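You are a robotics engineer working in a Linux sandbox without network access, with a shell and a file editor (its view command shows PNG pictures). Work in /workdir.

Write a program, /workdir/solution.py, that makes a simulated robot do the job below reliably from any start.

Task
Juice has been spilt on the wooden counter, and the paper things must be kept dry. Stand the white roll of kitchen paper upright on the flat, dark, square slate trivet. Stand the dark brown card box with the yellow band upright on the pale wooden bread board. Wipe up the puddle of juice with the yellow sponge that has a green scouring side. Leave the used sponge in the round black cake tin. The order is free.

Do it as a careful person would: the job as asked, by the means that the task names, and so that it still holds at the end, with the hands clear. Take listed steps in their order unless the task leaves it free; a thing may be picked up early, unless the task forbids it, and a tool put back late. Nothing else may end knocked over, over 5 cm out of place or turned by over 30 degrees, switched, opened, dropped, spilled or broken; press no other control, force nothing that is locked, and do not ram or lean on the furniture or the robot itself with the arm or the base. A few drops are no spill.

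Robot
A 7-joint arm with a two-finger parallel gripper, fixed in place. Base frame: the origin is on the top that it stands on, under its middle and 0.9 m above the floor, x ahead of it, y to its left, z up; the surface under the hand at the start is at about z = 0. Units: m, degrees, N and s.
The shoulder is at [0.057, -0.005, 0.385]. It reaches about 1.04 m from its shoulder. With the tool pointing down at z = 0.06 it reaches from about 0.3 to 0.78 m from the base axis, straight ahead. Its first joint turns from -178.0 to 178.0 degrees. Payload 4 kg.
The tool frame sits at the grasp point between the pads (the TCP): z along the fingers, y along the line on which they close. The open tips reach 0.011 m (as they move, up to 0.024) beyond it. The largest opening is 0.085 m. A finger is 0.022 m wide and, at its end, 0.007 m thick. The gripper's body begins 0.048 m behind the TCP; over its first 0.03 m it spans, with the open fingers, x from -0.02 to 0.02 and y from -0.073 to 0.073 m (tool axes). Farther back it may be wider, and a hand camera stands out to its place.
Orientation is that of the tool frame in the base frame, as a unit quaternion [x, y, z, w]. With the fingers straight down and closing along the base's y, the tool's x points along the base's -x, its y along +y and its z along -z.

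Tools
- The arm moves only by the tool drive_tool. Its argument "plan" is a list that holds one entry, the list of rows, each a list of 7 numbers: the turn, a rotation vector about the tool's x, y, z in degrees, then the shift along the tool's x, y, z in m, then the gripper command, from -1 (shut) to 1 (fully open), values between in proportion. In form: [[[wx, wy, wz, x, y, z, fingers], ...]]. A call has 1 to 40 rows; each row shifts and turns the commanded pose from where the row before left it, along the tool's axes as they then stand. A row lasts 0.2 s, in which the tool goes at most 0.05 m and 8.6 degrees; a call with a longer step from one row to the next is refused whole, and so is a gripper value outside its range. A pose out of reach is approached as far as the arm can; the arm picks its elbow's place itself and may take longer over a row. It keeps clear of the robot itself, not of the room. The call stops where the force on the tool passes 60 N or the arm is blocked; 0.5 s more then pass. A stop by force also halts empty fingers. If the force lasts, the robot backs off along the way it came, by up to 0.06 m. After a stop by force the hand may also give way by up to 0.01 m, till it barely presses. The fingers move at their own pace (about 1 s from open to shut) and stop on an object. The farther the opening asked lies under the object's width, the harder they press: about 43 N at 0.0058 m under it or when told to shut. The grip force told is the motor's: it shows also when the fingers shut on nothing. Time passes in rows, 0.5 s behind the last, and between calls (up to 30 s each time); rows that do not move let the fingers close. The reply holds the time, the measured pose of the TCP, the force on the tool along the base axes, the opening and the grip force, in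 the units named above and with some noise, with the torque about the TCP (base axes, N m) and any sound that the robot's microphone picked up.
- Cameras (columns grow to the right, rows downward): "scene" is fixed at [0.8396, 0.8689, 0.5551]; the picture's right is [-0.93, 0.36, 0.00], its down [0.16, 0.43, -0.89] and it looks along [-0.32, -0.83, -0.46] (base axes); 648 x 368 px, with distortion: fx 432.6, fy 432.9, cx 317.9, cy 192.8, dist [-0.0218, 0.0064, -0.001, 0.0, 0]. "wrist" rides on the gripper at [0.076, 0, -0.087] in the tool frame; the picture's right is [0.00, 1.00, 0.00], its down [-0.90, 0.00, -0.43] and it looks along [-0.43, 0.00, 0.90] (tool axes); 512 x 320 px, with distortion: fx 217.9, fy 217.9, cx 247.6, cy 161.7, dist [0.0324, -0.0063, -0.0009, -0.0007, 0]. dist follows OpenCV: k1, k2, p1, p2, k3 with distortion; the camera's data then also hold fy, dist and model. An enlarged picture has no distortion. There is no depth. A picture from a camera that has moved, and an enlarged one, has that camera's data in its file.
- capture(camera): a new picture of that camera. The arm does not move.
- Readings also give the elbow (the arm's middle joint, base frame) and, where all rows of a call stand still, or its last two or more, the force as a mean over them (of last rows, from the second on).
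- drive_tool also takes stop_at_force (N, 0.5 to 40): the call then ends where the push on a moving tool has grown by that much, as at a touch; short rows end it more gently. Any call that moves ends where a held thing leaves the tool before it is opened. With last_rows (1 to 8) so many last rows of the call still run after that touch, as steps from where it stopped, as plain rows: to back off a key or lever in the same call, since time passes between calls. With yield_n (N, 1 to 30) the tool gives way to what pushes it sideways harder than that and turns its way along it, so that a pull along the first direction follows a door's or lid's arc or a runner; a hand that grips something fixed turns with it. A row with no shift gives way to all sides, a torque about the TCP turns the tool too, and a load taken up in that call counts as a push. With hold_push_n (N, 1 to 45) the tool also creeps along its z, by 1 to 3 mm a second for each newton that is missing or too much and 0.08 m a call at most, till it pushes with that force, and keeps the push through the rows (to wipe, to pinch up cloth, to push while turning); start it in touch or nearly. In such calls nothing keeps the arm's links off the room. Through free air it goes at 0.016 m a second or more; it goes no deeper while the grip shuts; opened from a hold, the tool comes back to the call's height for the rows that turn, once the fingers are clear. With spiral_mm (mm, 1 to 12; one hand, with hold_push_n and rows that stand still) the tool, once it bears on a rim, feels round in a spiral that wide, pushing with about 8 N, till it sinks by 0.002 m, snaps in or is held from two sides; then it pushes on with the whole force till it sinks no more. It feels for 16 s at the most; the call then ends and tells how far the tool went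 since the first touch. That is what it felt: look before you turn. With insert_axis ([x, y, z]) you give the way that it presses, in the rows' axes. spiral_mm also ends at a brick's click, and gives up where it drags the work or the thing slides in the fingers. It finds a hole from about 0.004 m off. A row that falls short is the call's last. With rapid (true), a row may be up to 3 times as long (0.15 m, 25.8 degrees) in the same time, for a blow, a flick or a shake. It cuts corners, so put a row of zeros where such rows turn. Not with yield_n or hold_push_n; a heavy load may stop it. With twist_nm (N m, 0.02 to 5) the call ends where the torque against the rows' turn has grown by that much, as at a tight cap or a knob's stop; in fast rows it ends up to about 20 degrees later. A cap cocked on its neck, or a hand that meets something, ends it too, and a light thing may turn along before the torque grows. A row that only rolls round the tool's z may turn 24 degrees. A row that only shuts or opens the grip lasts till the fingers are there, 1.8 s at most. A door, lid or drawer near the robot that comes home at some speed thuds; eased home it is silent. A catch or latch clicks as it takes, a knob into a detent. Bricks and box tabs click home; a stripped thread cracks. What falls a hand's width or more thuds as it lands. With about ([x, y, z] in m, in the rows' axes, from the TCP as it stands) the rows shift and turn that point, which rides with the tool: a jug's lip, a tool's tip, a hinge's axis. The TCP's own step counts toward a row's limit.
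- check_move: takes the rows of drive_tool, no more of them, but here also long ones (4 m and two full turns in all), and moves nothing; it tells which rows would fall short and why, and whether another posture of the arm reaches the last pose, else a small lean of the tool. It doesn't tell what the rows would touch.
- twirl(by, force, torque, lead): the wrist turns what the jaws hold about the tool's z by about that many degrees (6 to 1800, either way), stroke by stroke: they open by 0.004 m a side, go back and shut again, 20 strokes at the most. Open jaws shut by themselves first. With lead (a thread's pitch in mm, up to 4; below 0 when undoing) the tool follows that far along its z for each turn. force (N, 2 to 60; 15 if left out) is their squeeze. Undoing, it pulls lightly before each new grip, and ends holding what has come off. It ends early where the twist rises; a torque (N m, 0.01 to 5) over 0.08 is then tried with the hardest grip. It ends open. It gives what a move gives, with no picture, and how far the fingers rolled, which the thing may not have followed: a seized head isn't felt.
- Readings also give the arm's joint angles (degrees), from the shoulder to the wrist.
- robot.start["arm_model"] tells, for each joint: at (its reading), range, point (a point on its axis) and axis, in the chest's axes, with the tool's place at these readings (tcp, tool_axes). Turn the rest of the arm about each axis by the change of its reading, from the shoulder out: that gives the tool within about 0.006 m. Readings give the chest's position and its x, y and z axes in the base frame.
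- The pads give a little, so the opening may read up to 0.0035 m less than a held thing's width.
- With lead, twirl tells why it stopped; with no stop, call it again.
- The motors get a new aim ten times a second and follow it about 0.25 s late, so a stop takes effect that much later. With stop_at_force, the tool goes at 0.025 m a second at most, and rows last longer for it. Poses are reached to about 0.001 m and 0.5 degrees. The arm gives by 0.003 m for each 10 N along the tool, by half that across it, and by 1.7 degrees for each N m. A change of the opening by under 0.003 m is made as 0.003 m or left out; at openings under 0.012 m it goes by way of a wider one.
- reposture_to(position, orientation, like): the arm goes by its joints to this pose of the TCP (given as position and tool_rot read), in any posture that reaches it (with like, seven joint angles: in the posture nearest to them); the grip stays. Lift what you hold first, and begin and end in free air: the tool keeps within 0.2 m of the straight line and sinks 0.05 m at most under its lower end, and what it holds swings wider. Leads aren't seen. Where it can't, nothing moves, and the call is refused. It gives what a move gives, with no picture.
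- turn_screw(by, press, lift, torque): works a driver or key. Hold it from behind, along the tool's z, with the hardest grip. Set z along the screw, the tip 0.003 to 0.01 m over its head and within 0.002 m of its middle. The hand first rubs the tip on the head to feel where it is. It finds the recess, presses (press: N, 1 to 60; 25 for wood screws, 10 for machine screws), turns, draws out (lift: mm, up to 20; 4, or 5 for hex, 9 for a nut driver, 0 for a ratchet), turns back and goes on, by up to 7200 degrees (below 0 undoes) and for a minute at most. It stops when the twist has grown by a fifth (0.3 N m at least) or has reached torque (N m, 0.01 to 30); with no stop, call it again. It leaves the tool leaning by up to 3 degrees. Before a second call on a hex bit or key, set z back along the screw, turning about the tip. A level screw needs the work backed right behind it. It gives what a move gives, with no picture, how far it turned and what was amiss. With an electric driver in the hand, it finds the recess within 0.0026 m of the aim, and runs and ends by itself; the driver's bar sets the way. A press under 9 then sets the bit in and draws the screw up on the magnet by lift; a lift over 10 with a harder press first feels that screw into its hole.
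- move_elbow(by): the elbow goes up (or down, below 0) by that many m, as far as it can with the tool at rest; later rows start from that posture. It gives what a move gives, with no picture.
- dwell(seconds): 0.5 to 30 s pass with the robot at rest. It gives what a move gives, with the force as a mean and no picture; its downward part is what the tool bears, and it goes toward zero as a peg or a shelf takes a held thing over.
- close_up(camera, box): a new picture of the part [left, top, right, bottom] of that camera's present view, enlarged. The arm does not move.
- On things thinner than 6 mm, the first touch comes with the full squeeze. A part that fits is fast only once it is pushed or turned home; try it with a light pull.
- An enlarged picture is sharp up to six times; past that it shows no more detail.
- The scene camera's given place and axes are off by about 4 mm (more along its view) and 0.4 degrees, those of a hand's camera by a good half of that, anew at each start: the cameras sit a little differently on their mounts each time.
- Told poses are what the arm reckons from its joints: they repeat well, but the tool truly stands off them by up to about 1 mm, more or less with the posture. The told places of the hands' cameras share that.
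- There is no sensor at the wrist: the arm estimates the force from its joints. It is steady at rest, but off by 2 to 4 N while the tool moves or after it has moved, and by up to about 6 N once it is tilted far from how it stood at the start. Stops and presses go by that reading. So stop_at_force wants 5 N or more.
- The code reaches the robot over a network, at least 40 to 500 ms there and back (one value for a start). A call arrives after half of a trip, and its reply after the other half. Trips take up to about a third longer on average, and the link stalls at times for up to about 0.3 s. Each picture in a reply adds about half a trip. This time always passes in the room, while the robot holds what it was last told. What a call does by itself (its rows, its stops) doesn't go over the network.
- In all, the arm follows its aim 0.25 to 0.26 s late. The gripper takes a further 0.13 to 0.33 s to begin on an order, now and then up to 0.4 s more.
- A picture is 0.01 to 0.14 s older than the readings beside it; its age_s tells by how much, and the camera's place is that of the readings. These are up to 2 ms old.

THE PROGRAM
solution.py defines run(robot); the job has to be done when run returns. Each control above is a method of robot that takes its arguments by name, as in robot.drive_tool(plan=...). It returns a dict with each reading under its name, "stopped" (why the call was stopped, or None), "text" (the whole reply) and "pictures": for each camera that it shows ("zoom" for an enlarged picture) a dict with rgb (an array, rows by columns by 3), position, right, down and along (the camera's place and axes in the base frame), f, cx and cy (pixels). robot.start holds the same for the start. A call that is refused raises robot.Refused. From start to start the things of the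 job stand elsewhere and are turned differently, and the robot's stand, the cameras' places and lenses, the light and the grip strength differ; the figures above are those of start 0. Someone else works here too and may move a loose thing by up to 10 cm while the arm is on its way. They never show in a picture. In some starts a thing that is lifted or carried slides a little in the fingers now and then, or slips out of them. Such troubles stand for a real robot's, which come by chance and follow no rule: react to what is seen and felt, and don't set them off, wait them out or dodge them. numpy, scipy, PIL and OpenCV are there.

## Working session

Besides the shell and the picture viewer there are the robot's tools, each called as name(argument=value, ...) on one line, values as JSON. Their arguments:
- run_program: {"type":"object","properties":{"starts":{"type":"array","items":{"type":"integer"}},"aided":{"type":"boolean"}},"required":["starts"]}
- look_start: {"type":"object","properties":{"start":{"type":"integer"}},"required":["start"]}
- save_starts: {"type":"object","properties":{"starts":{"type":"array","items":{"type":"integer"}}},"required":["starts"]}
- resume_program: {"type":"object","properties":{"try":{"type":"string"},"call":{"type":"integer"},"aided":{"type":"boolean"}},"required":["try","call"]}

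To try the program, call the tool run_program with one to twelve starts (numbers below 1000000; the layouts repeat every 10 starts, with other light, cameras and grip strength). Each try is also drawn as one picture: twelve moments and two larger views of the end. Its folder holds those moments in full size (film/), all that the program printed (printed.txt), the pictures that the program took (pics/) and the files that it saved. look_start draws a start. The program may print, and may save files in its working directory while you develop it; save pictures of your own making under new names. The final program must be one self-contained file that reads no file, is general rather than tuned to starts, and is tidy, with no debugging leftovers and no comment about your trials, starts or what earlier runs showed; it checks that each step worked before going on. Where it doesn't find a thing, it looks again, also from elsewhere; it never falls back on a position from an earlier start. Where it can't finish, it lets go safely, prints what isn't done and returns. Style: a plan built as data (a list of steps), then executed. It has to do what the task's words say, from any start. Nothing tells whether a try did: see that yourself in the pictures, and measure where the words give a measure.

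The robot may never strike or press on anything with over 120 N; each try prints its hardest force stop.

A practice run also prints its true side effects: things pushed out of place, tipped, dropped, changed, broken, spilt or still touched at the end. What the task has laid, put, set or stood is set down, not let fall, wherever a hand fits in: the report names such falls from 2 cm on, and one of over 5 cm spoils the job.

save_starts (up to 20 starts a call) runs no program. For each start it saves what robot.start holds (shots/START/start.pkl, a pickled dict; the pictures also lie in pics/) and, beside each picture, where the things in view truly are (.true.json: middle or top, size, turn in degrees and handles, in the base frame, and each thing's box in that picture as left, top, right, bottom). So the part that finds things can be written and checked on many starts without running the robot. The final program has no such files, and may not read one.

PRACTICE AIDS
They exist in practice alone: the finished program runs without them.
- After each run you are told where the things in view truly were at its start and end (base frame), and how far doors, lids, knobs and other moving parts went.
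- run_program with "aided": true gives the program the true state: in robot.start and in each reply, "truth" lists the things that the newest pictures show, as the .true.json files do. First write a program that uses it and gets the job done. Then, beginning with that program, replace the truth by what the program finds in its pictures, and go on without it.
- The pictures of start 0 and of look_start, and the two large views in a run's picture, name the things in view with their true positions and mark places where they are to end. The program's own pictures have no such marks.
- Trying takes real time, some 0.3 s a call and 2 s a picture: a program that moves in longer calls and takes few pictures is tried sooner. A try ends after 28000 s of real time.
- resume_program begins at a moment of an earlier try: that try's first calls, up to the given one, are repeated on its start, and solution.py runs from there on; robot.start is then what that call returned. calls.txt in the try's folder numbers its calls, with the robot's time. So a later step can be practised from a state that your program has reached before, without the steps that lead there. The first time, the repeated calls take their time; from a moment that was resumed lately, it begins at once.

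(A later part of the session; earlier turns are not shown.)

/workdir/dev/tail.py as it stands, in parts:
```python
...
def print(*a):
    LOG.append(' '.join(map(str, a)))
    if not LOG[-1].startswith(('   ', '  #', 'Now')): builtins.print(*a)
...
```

View /workdir/runs/029_start209/film.png

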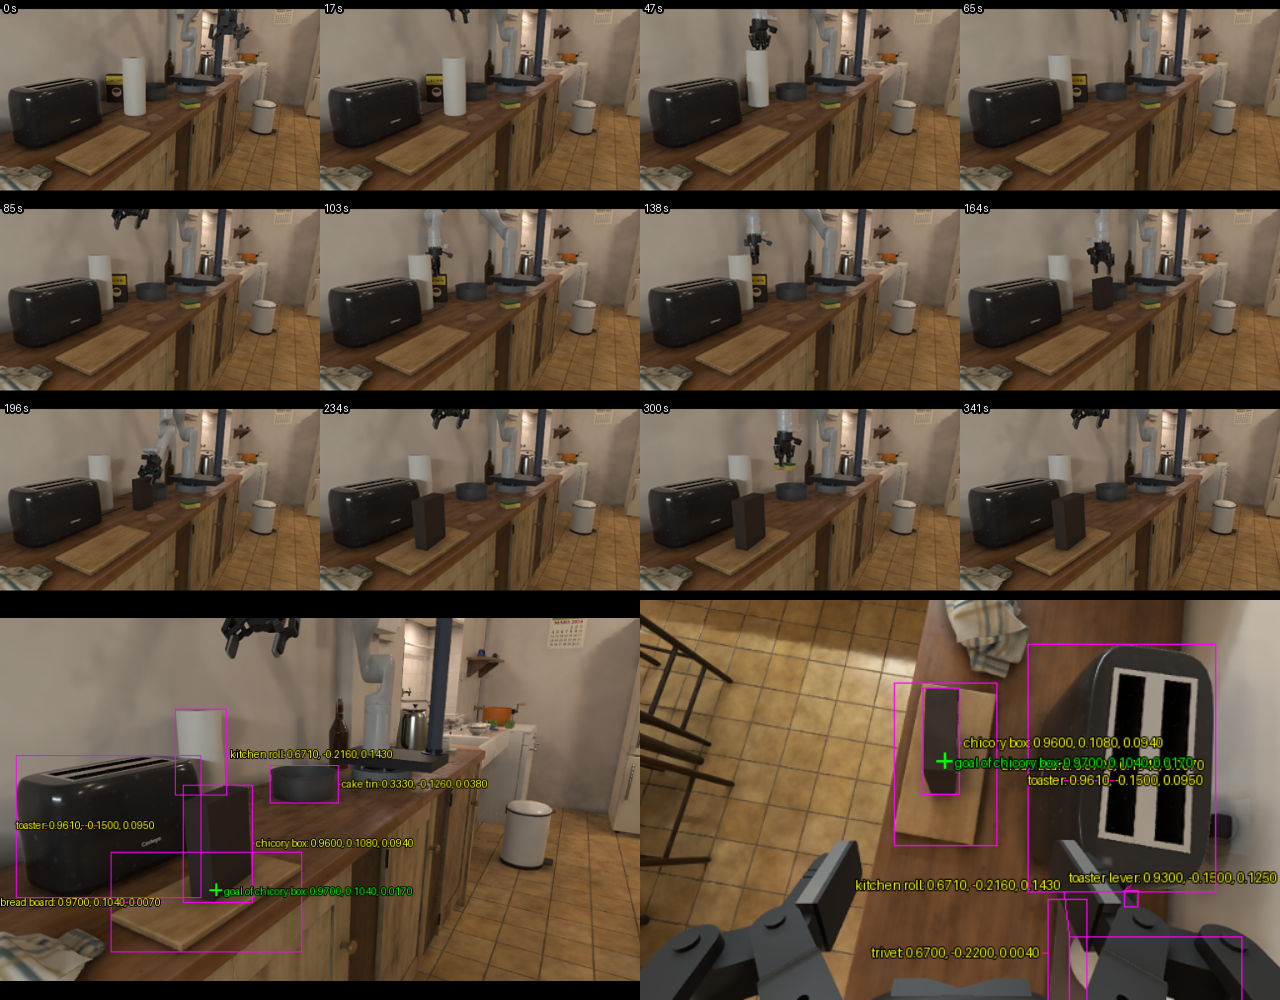

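```bash
cd /workdir && for s in 200 201 202 203 204 205 206 207 208 209; do echo "== $s"; cat runs/029_start$s/printed.txt; done
```

```text
== 200
Now: stand the kitchen roll on the trivet
Now: stand the box on the bread board
Now: wipe up the juice with the sponge
Now: leave the sponge in the cake tin
All done.
== 201
Now: stand the kitchen roll on the trivet
Now: stand the box on the bread board
Now: wipe up the juice with the sponge
Now: leave the sponge in the cake tin
All done.
== 202
Now: stand the kitchen roll on the trivet
Now: stand the box on the bread board
  Trouble: the box has slid in the fingers
Now: stand the box on the bread board
Now: wipe up the juice with the sponge
Now: leave the sponge in the cake tin
All done.
== 203
Now: stand the kitchen roll on the trivet
Now: stand the box on the bread board
Now: wipe up the juice with the sponge
Now: leave the sponge in the cake tin
All done.
== 204
Now: stand the kitchen roll on the trivet
Now: stand the box on the bread board
Now: wipe up the juice with the sponge
Now: leave the sponge in the cake tin
All done.
== 205
Now: stand the kitchen roll on the trivet
Now: stand the box on the bread board
  Trouble: the box has slid in the fingers
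Now: stand the box on the bread board
  Trouble: the box has slid in the fingers
Now: wipe up the juice with the sponge
Now: leave the sponge in the cake tin
Now: stand the box on the bread board
  Trouble: the box has slid in the fingers
Now: stand the box on the bread board
All done.
== 206
Now: stand the kitchen roll on the trivet
Now: stand the box on the bread board
Now: wipe up the juice with the sponge
Now: leave the sponge in the cake tin
All done.
== 207
Now: stand the kitchen roll on the trivet
Now: stand the box on the bread board
Now: wipe up the juice with the sponge
Now: leave the sponge in the cake tin
All done.
== 208
Now: stand the kitchen roll on the trivet
Now: stand the box on the bread board
  Trouble: the box has slid in the fingers
Now: stand the box on the bread board
  Trouble: the box has slid in the fingers
Now: wipe up the juice with the sponge
Now: leave the sponge in the cake tin
Now: stand the box on the bread board
All done.
== 209
Now: stand the kitchen roll on the trivet
Now: stand the box on the bread board
  Trouble: the box has slid in the fingers
Now: stand the box on the bread board
Now: wipe up the juice with the sponge
Now: leave the sponge in the cake tin
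All done.
```

```bash
cd /workdir && ls runs/029_start209/pics | grep png | tail -14; tail -30 runs/029_start209/calls.txt | cut -c1-160
```

```text
171_wrist.png
173_wrist.png
179_wrist.png
181_wrist.png
183_wrist.png
184_wrist.png
187_wrist.png
189_wrist.png
191_wrist.png
199_wrist.png
201_wrist.png
203_wrist.png
206_wrist.png
209_wrist.png
147 281.8 s drive_tool
148 285.4 s drive_tool
149 285.5 s capture
150 289.8 s drive_tool
151 290.0 s capture
152 294.3 s drive_tool
153 294.4 s capture
154 294.7 s capture
155 300.0 s drive_tool
156 300.1 s capture
157 306.0 s drive_tool
158 306.1 s capture
159 312.0 s drive_tool
160 312.1 s capture
161 317.9 s drive_tool
162 319.5 s drive_tool
163 322.5 s drive_tool
164 326.0 s drive_tool
165 327.2 s reposture_to
166 328.7 s drive_tool
167 328.9 s capture
168 330.4 s drive_tool
169 330.5 s capture
170 333.2 s drive_tool
171 333.3 s capture
172 335.2 s drive_tool
173 335.4 s capture
174 338.5 s drive_tool
175 340.3 s reposture_to
176 340.4 s capture
```

View /workdir/runs/029_start205/film.png

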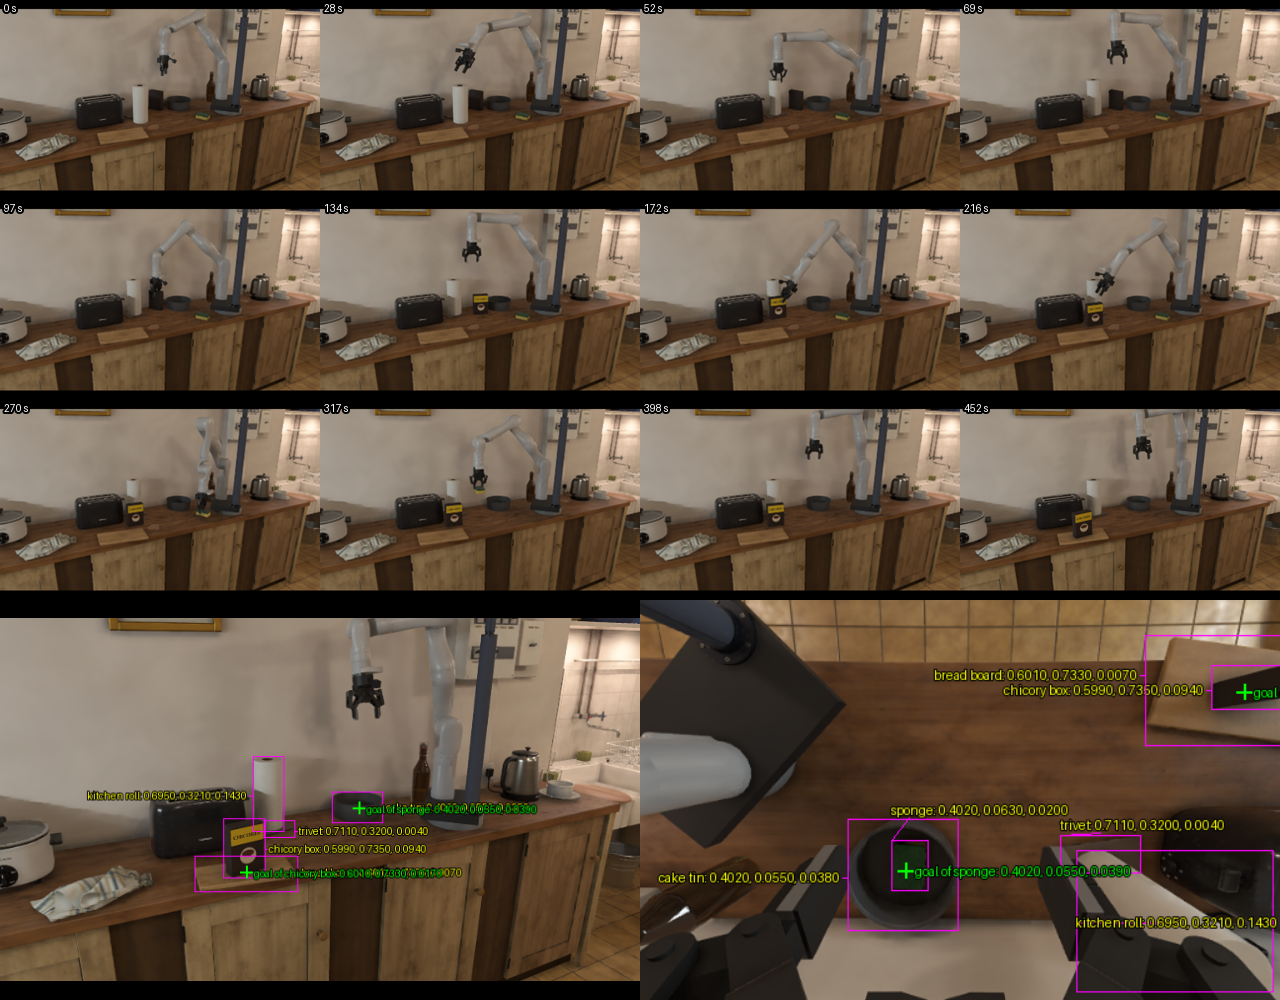

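```bash
cd /workdir && cat > dev/endsheet.py <<'EOF'
import sys, glob, json, os
import numpy as np, cv2
from PIL import Image
run = sys.argv[1]
out = sys.argv[2]
rows = []
for d in sorted(glob.glob(f'runs/{run}_start*'))[int(sys.argv[3]):int(sys.argv[4])]:
    pics = sorted(glob.glob(d + '/pics/*_wrist.png'))
    sel = pics[1:2] + pics[-5:]
    ims = []
    for p in sel:
        im = np.array(Image.open(p).convert('RGB'))
        im = cv2.resize(im, (320, 200), interpolation=cv2.INTER_AREA)
        cv2.putText(im, d[-3:] + ' ' + os.path.basename(p)[:3], (3, 14), 0, 0.45, (0, 255, 255), 1)
        ims.append(im)
    rows.append(np.hstack(ims))
Image.fromarray(np.vstack(rows)).save(out)
EOF
python dev/endsheet.py 029 /tmp/end_a.png 0 5; python dev/endsheet.py 029 /tmp/end_b.png 5 10
```

```text
(no output)
```

View /tmp/end_a.png

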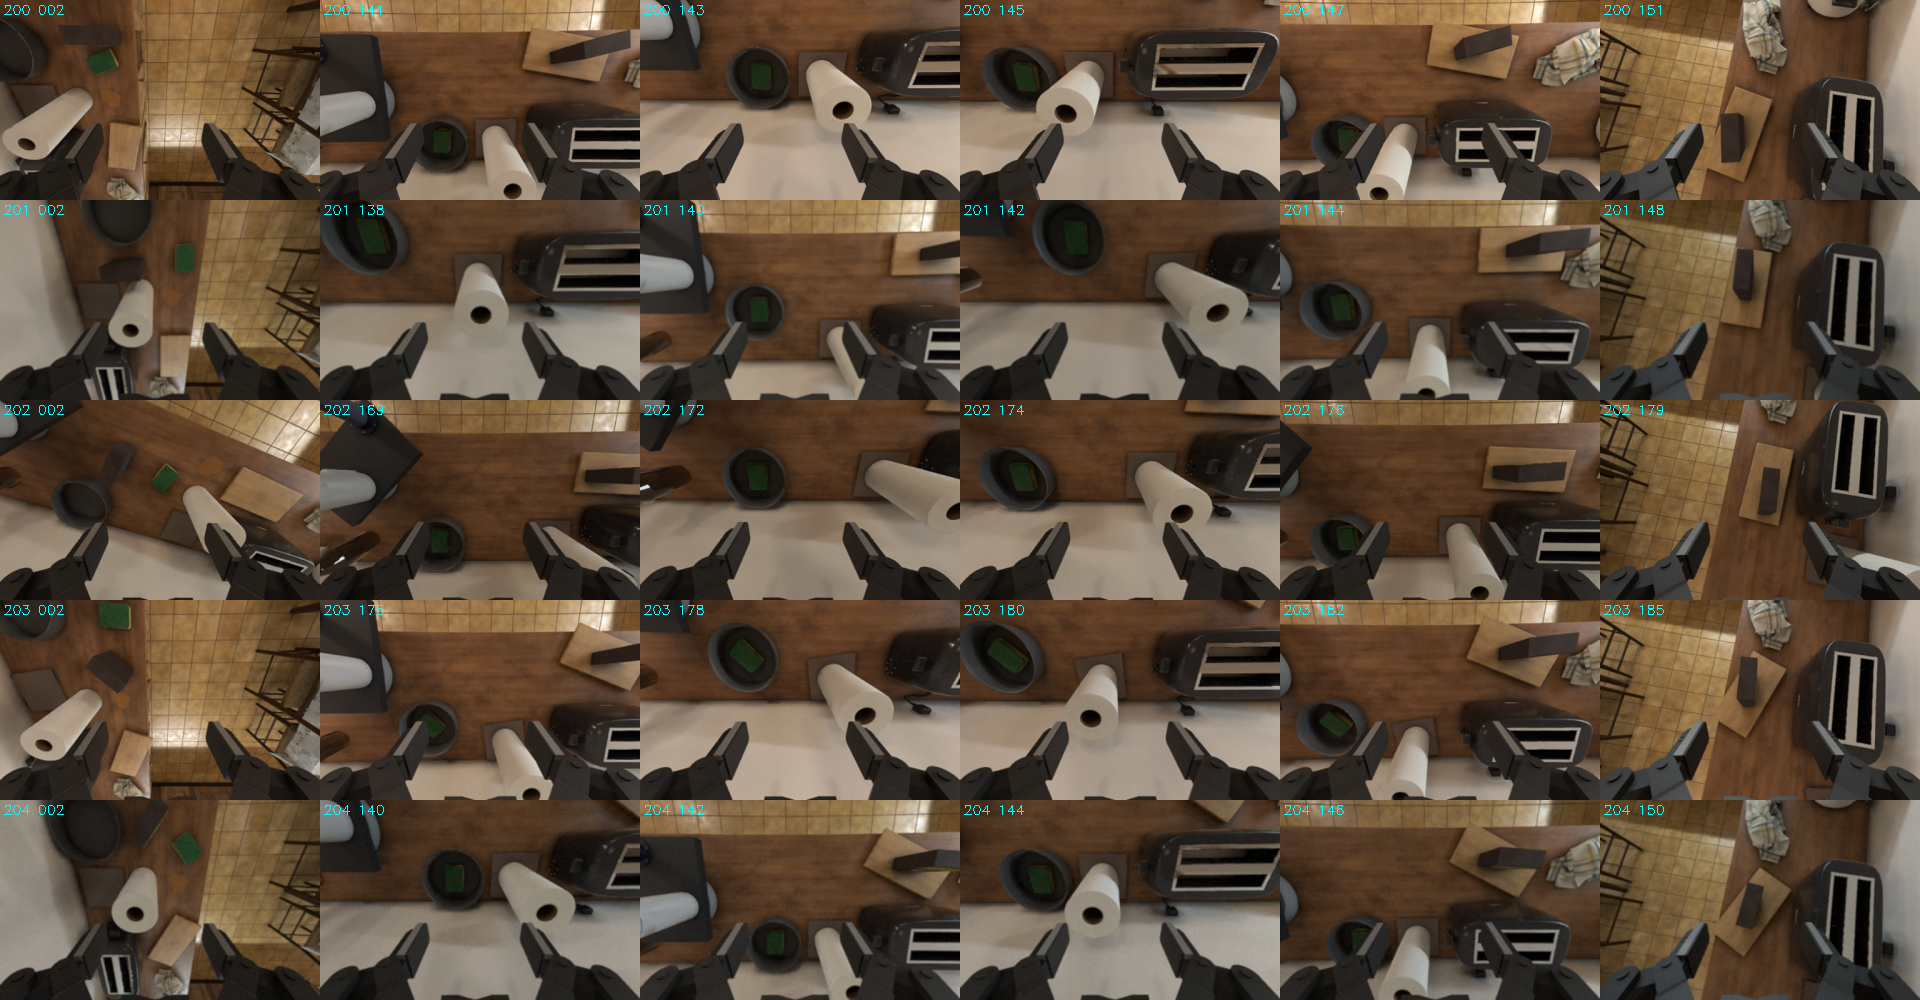

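View /tmp/end_b.png

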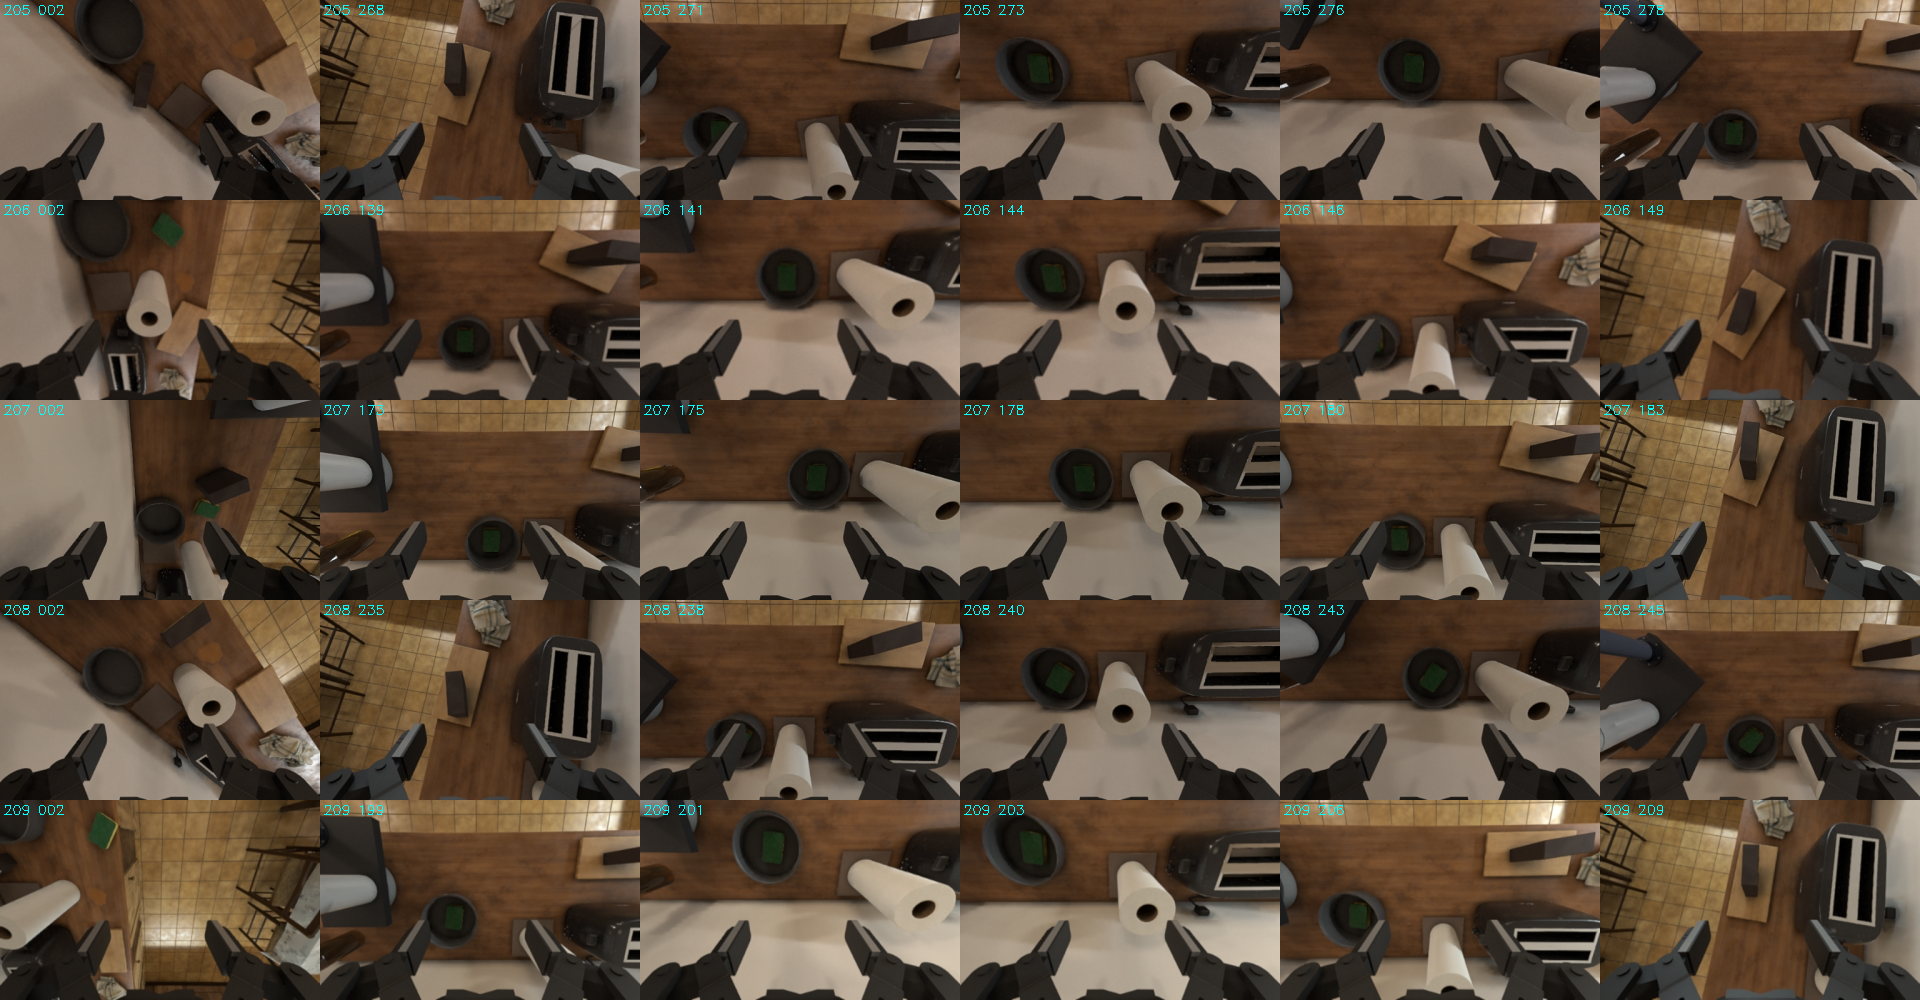

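```bash
cd /workdir && python - <<'EOF'
import glob, os, numpy as np, cv2
from PIL import Image
pics = sorted(glob.glob('runs/029_start205/pics/*_wrist.png'))
print([os.path.basename(p)[:3] for p in pics])
sel=[p for p in pics if 60<=int(os.path.basename(p)[:3])<=175]
print(len(sel))
ims=[]
for p in sel:
    im=np.array(Image.open(p).convert('RGB')); im=cv2.resize(im,(320,200),interpolation=cv2.INTER_AREA)
    cv2.putText(im,os.path.basename(p)[:3],(3,14),0,0.5,(0,255,255),1); ims.append(im)
while len(ims)%6: ims.append(np.zeros_like(ims[0]))
Image.fromarray(np.vstack([np.hstack(ims[i:i+6]) for i in range(0,len(ims),6)])).save('/tmp/s205.png')
EOF
```

```text
['000', '002', '007', '009', '012', '014', '017', '022', '030', '032', '044', '048', '050', '053', '055', '061', '066', '068', '071', '073', '076', '084', '086', '089', '091', '095', '099', '103', '106', '108', '111', '113', '116', '118', '126', '129', '132', '134', '136', '140', '144', '146', '155', '159', '161', '163', '165', '169', '176', '178', '181', '183', '189', '191', '192', '195', '197', '199', '201', '209', '211', '213', '216', '219', '222', '226', '229', '236', '239', '241', '244', '246', '249', '253', '255', '258', '260', '268', '271', '273', '276', '278']
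33
```

View /tmp/s205.png

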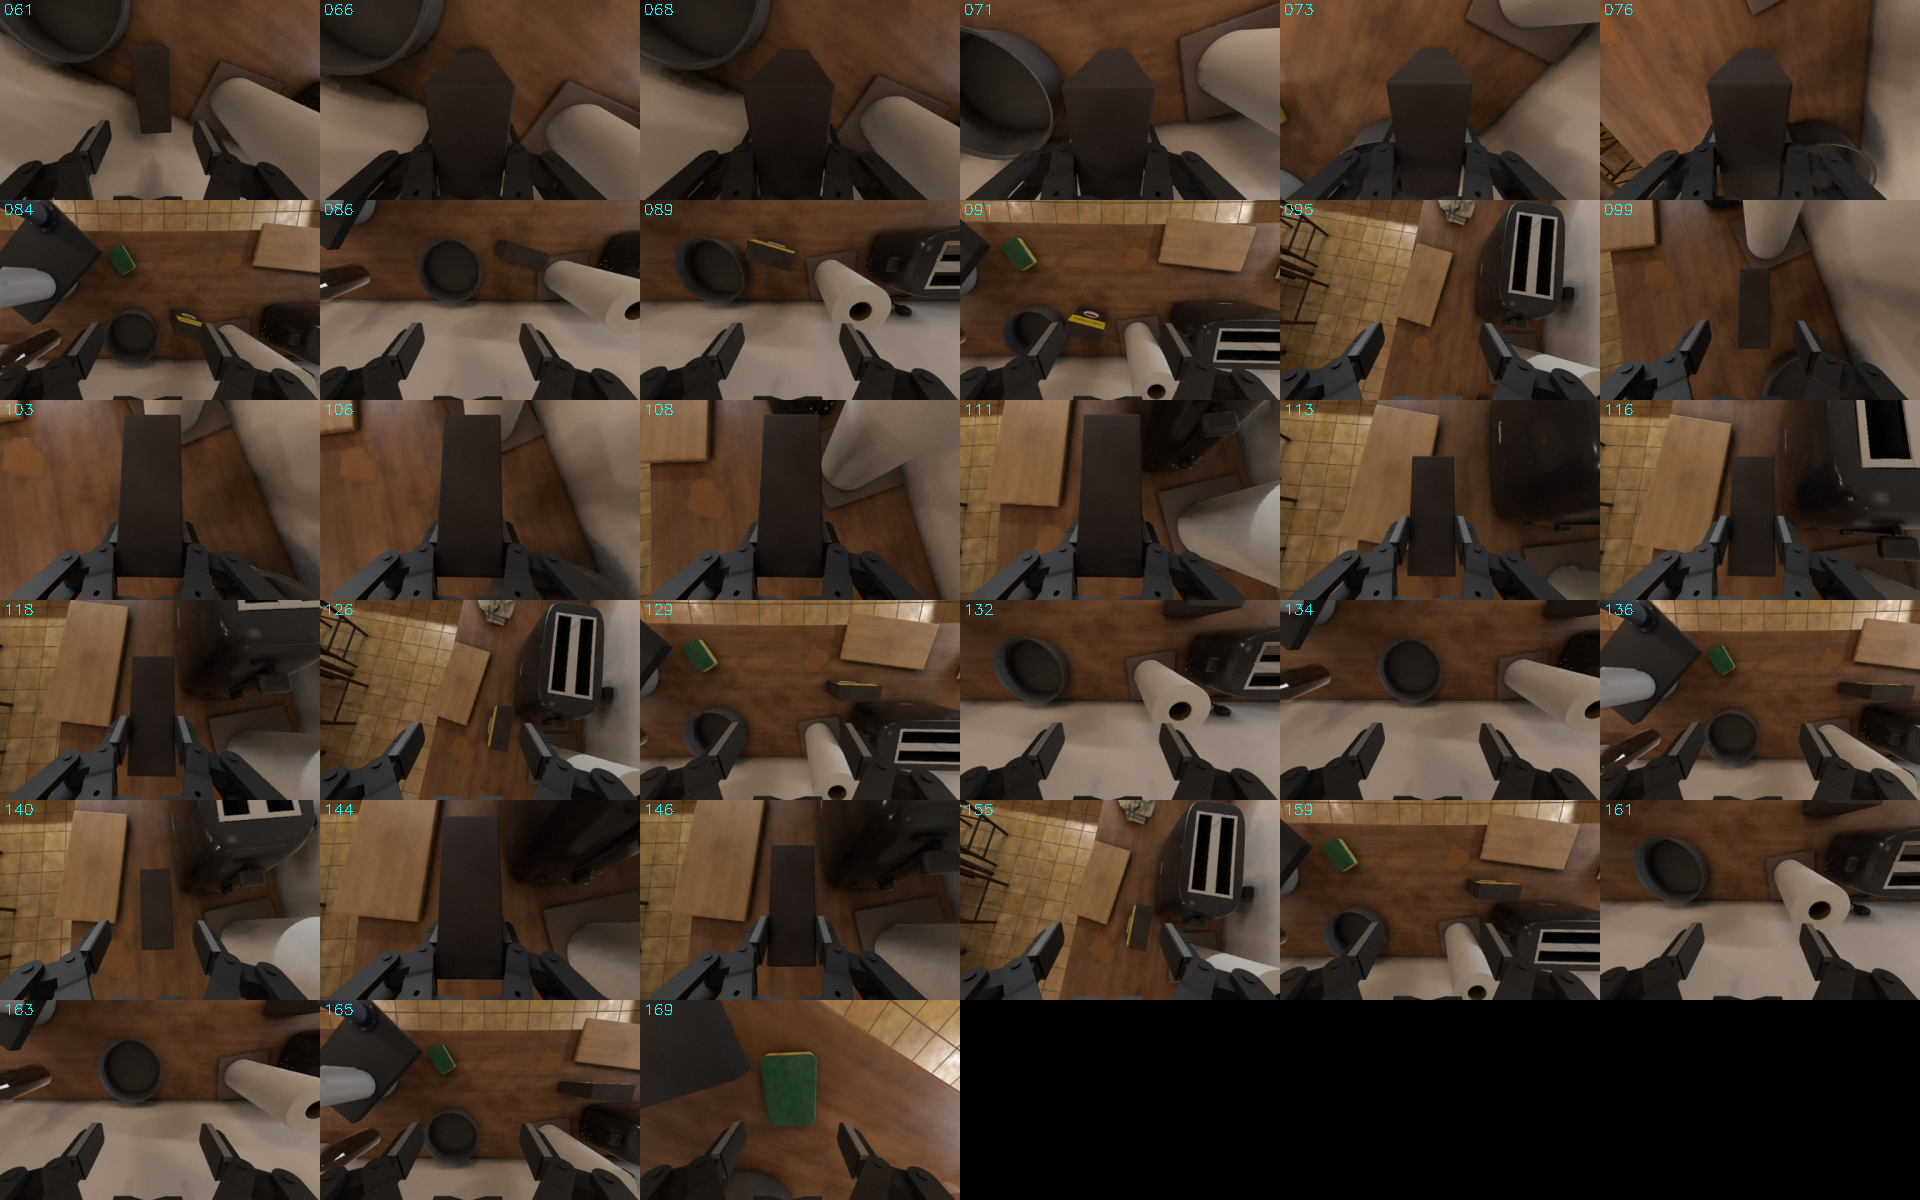

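```bash
cd /workdir && python - <<'EOF'
import glob, os, numpy as np, cv2
from PIL import Image
pics = sorted(glob.glob('runs/029_start205/pics/*_wrist.png'))
sel=[p for p in pics if 176<=int(os.path.basename(p)[:3])<=271]
ims=[]
for p in sel:
    im=np.array(Image.open(p).convert('RGB')); im=cv2.resize(im,(320,200),interpolation=cv2.INTER_AREA)
    cv2.putText(im,os.path.basename(p)[:3],(3,14),0,0.5,(0,255,255),1); ims.append(im)
while len(ims)%6: ims.append(np.zeros_like(ims[0]))
Image.fromarray(np.vstack([np.hstack(ims[i:i+6]) for i in range(0,len(ims),6)])).save('/tmp/s205b.png')
EOF
grep -n "^def \|^class \|^[A-Z_]* = " solution.py | head -220
```

```text
20:class Trouble(Exception):
24:class NoWay(Trouble):
28:class Lost(Trouble):
32:def attempt(action, *arguments):
44:ARM_AXIS = np.array([0.06, 0.0])
47:def heading(yaw):
51:def bearing(vectors):
55:def turned(vectors, yaw):
61:def at_height(points, z):
65:def wrapped(angle, period=360.0):
69:def nearest_angle(angle, reference, period=360.0):
73:def grid(*axes):
77:def attitude(poses):
82:def carried(poses, points):
87:def raised(pose, by):
91:def swung(pose, by):
96:def subdivide(waypoints, shift, turn):
105:def prism_distance(sideways, upward):
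112:class Prism:
186:class Counter:
208:SHOULDER = np.array([0.06, 0.0, 0.385])
209:WRIST_REACH = (0.262, 0.725)
211:EASY_JOINTS = np.radians([[-110, 110], [2, 120], [-45, 45], [12, 142], [-65, 65], [-112, 112], [-165, 165]])
212:JOINT_SLACK = np.radians([3, 3, 20, 3, 20, 3, 3])
213:FULL_OPENING = 0.085
214:LINK_RADIUS = 0.055
215:STAND = (Prism(0.212, 0.348, 0.10, x=0.016, y=0.039),
221:def hand_balls(opening):
232:def finger_hulls(opening):
243:def shoulder_to_wrist(poses):
249:def strain(poses):
259:class Arm:
396:def ramp(values, zero, one):
400:class View:
449:def warmth(red, yellow):
453:def dark(light, red, yellow):
457:def black(light, red, yellow):
461:def brown_or_yellow(light, red, yellow):
466:def white(light, red, yellow):
470:def pale(light, red, yellow):
475:def green_or_yellow(light, red, yellow):
479:def wooden(light, red, yellow):
483:def orange(light, red, yellow):
487:def is_wood(light, red, yellow):
491:def is_wall(light, red, yellow):
495:def is_floor(light, red, yellow):
499:def wood_colour(views, points):
506:def find_counter(views):
526:class Kind(NamedTuple):
535:KINDS = {
543:SUPPORTS = ('tin', 'board', 'trivet')
544:WATCHED = ('board',)  # the load hides these from the hand camera, so the room's camera keeps up with them
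547:class Matcher:
619:class World:
760:class Grip(NamedTuple):
776:class Handling(NamedTuple):
787:HANDLING = {
799:CARRY_HEIGHT = 0.028
800:LOOK_HEIGHT = 0.035
803:class Load(NamedTuple):
820:class Option(NamedTuple):
827:class Task(NamedTuple):
834:def reachable(options):
844:def needed(choice):
850:class Planner:
1067:SURVEYS = (((0.37, 0.32, 0.45, 0, 15), (0.36, 0.17, 0.43, 0, 0), (0.55, 0.17, 0.42, 0, 0),
1072:AHEAD_OF_LOAD = (0.076, 0.0, 0.29)
1073:BESIDE_LOAD = ((0.03, -0.17, 0.31), (0.03, 0.17, 0.31))
1076:class Job:
1367:class Step(NamedTuple):
1375:PLAN = [
1385:def run(robot):
```

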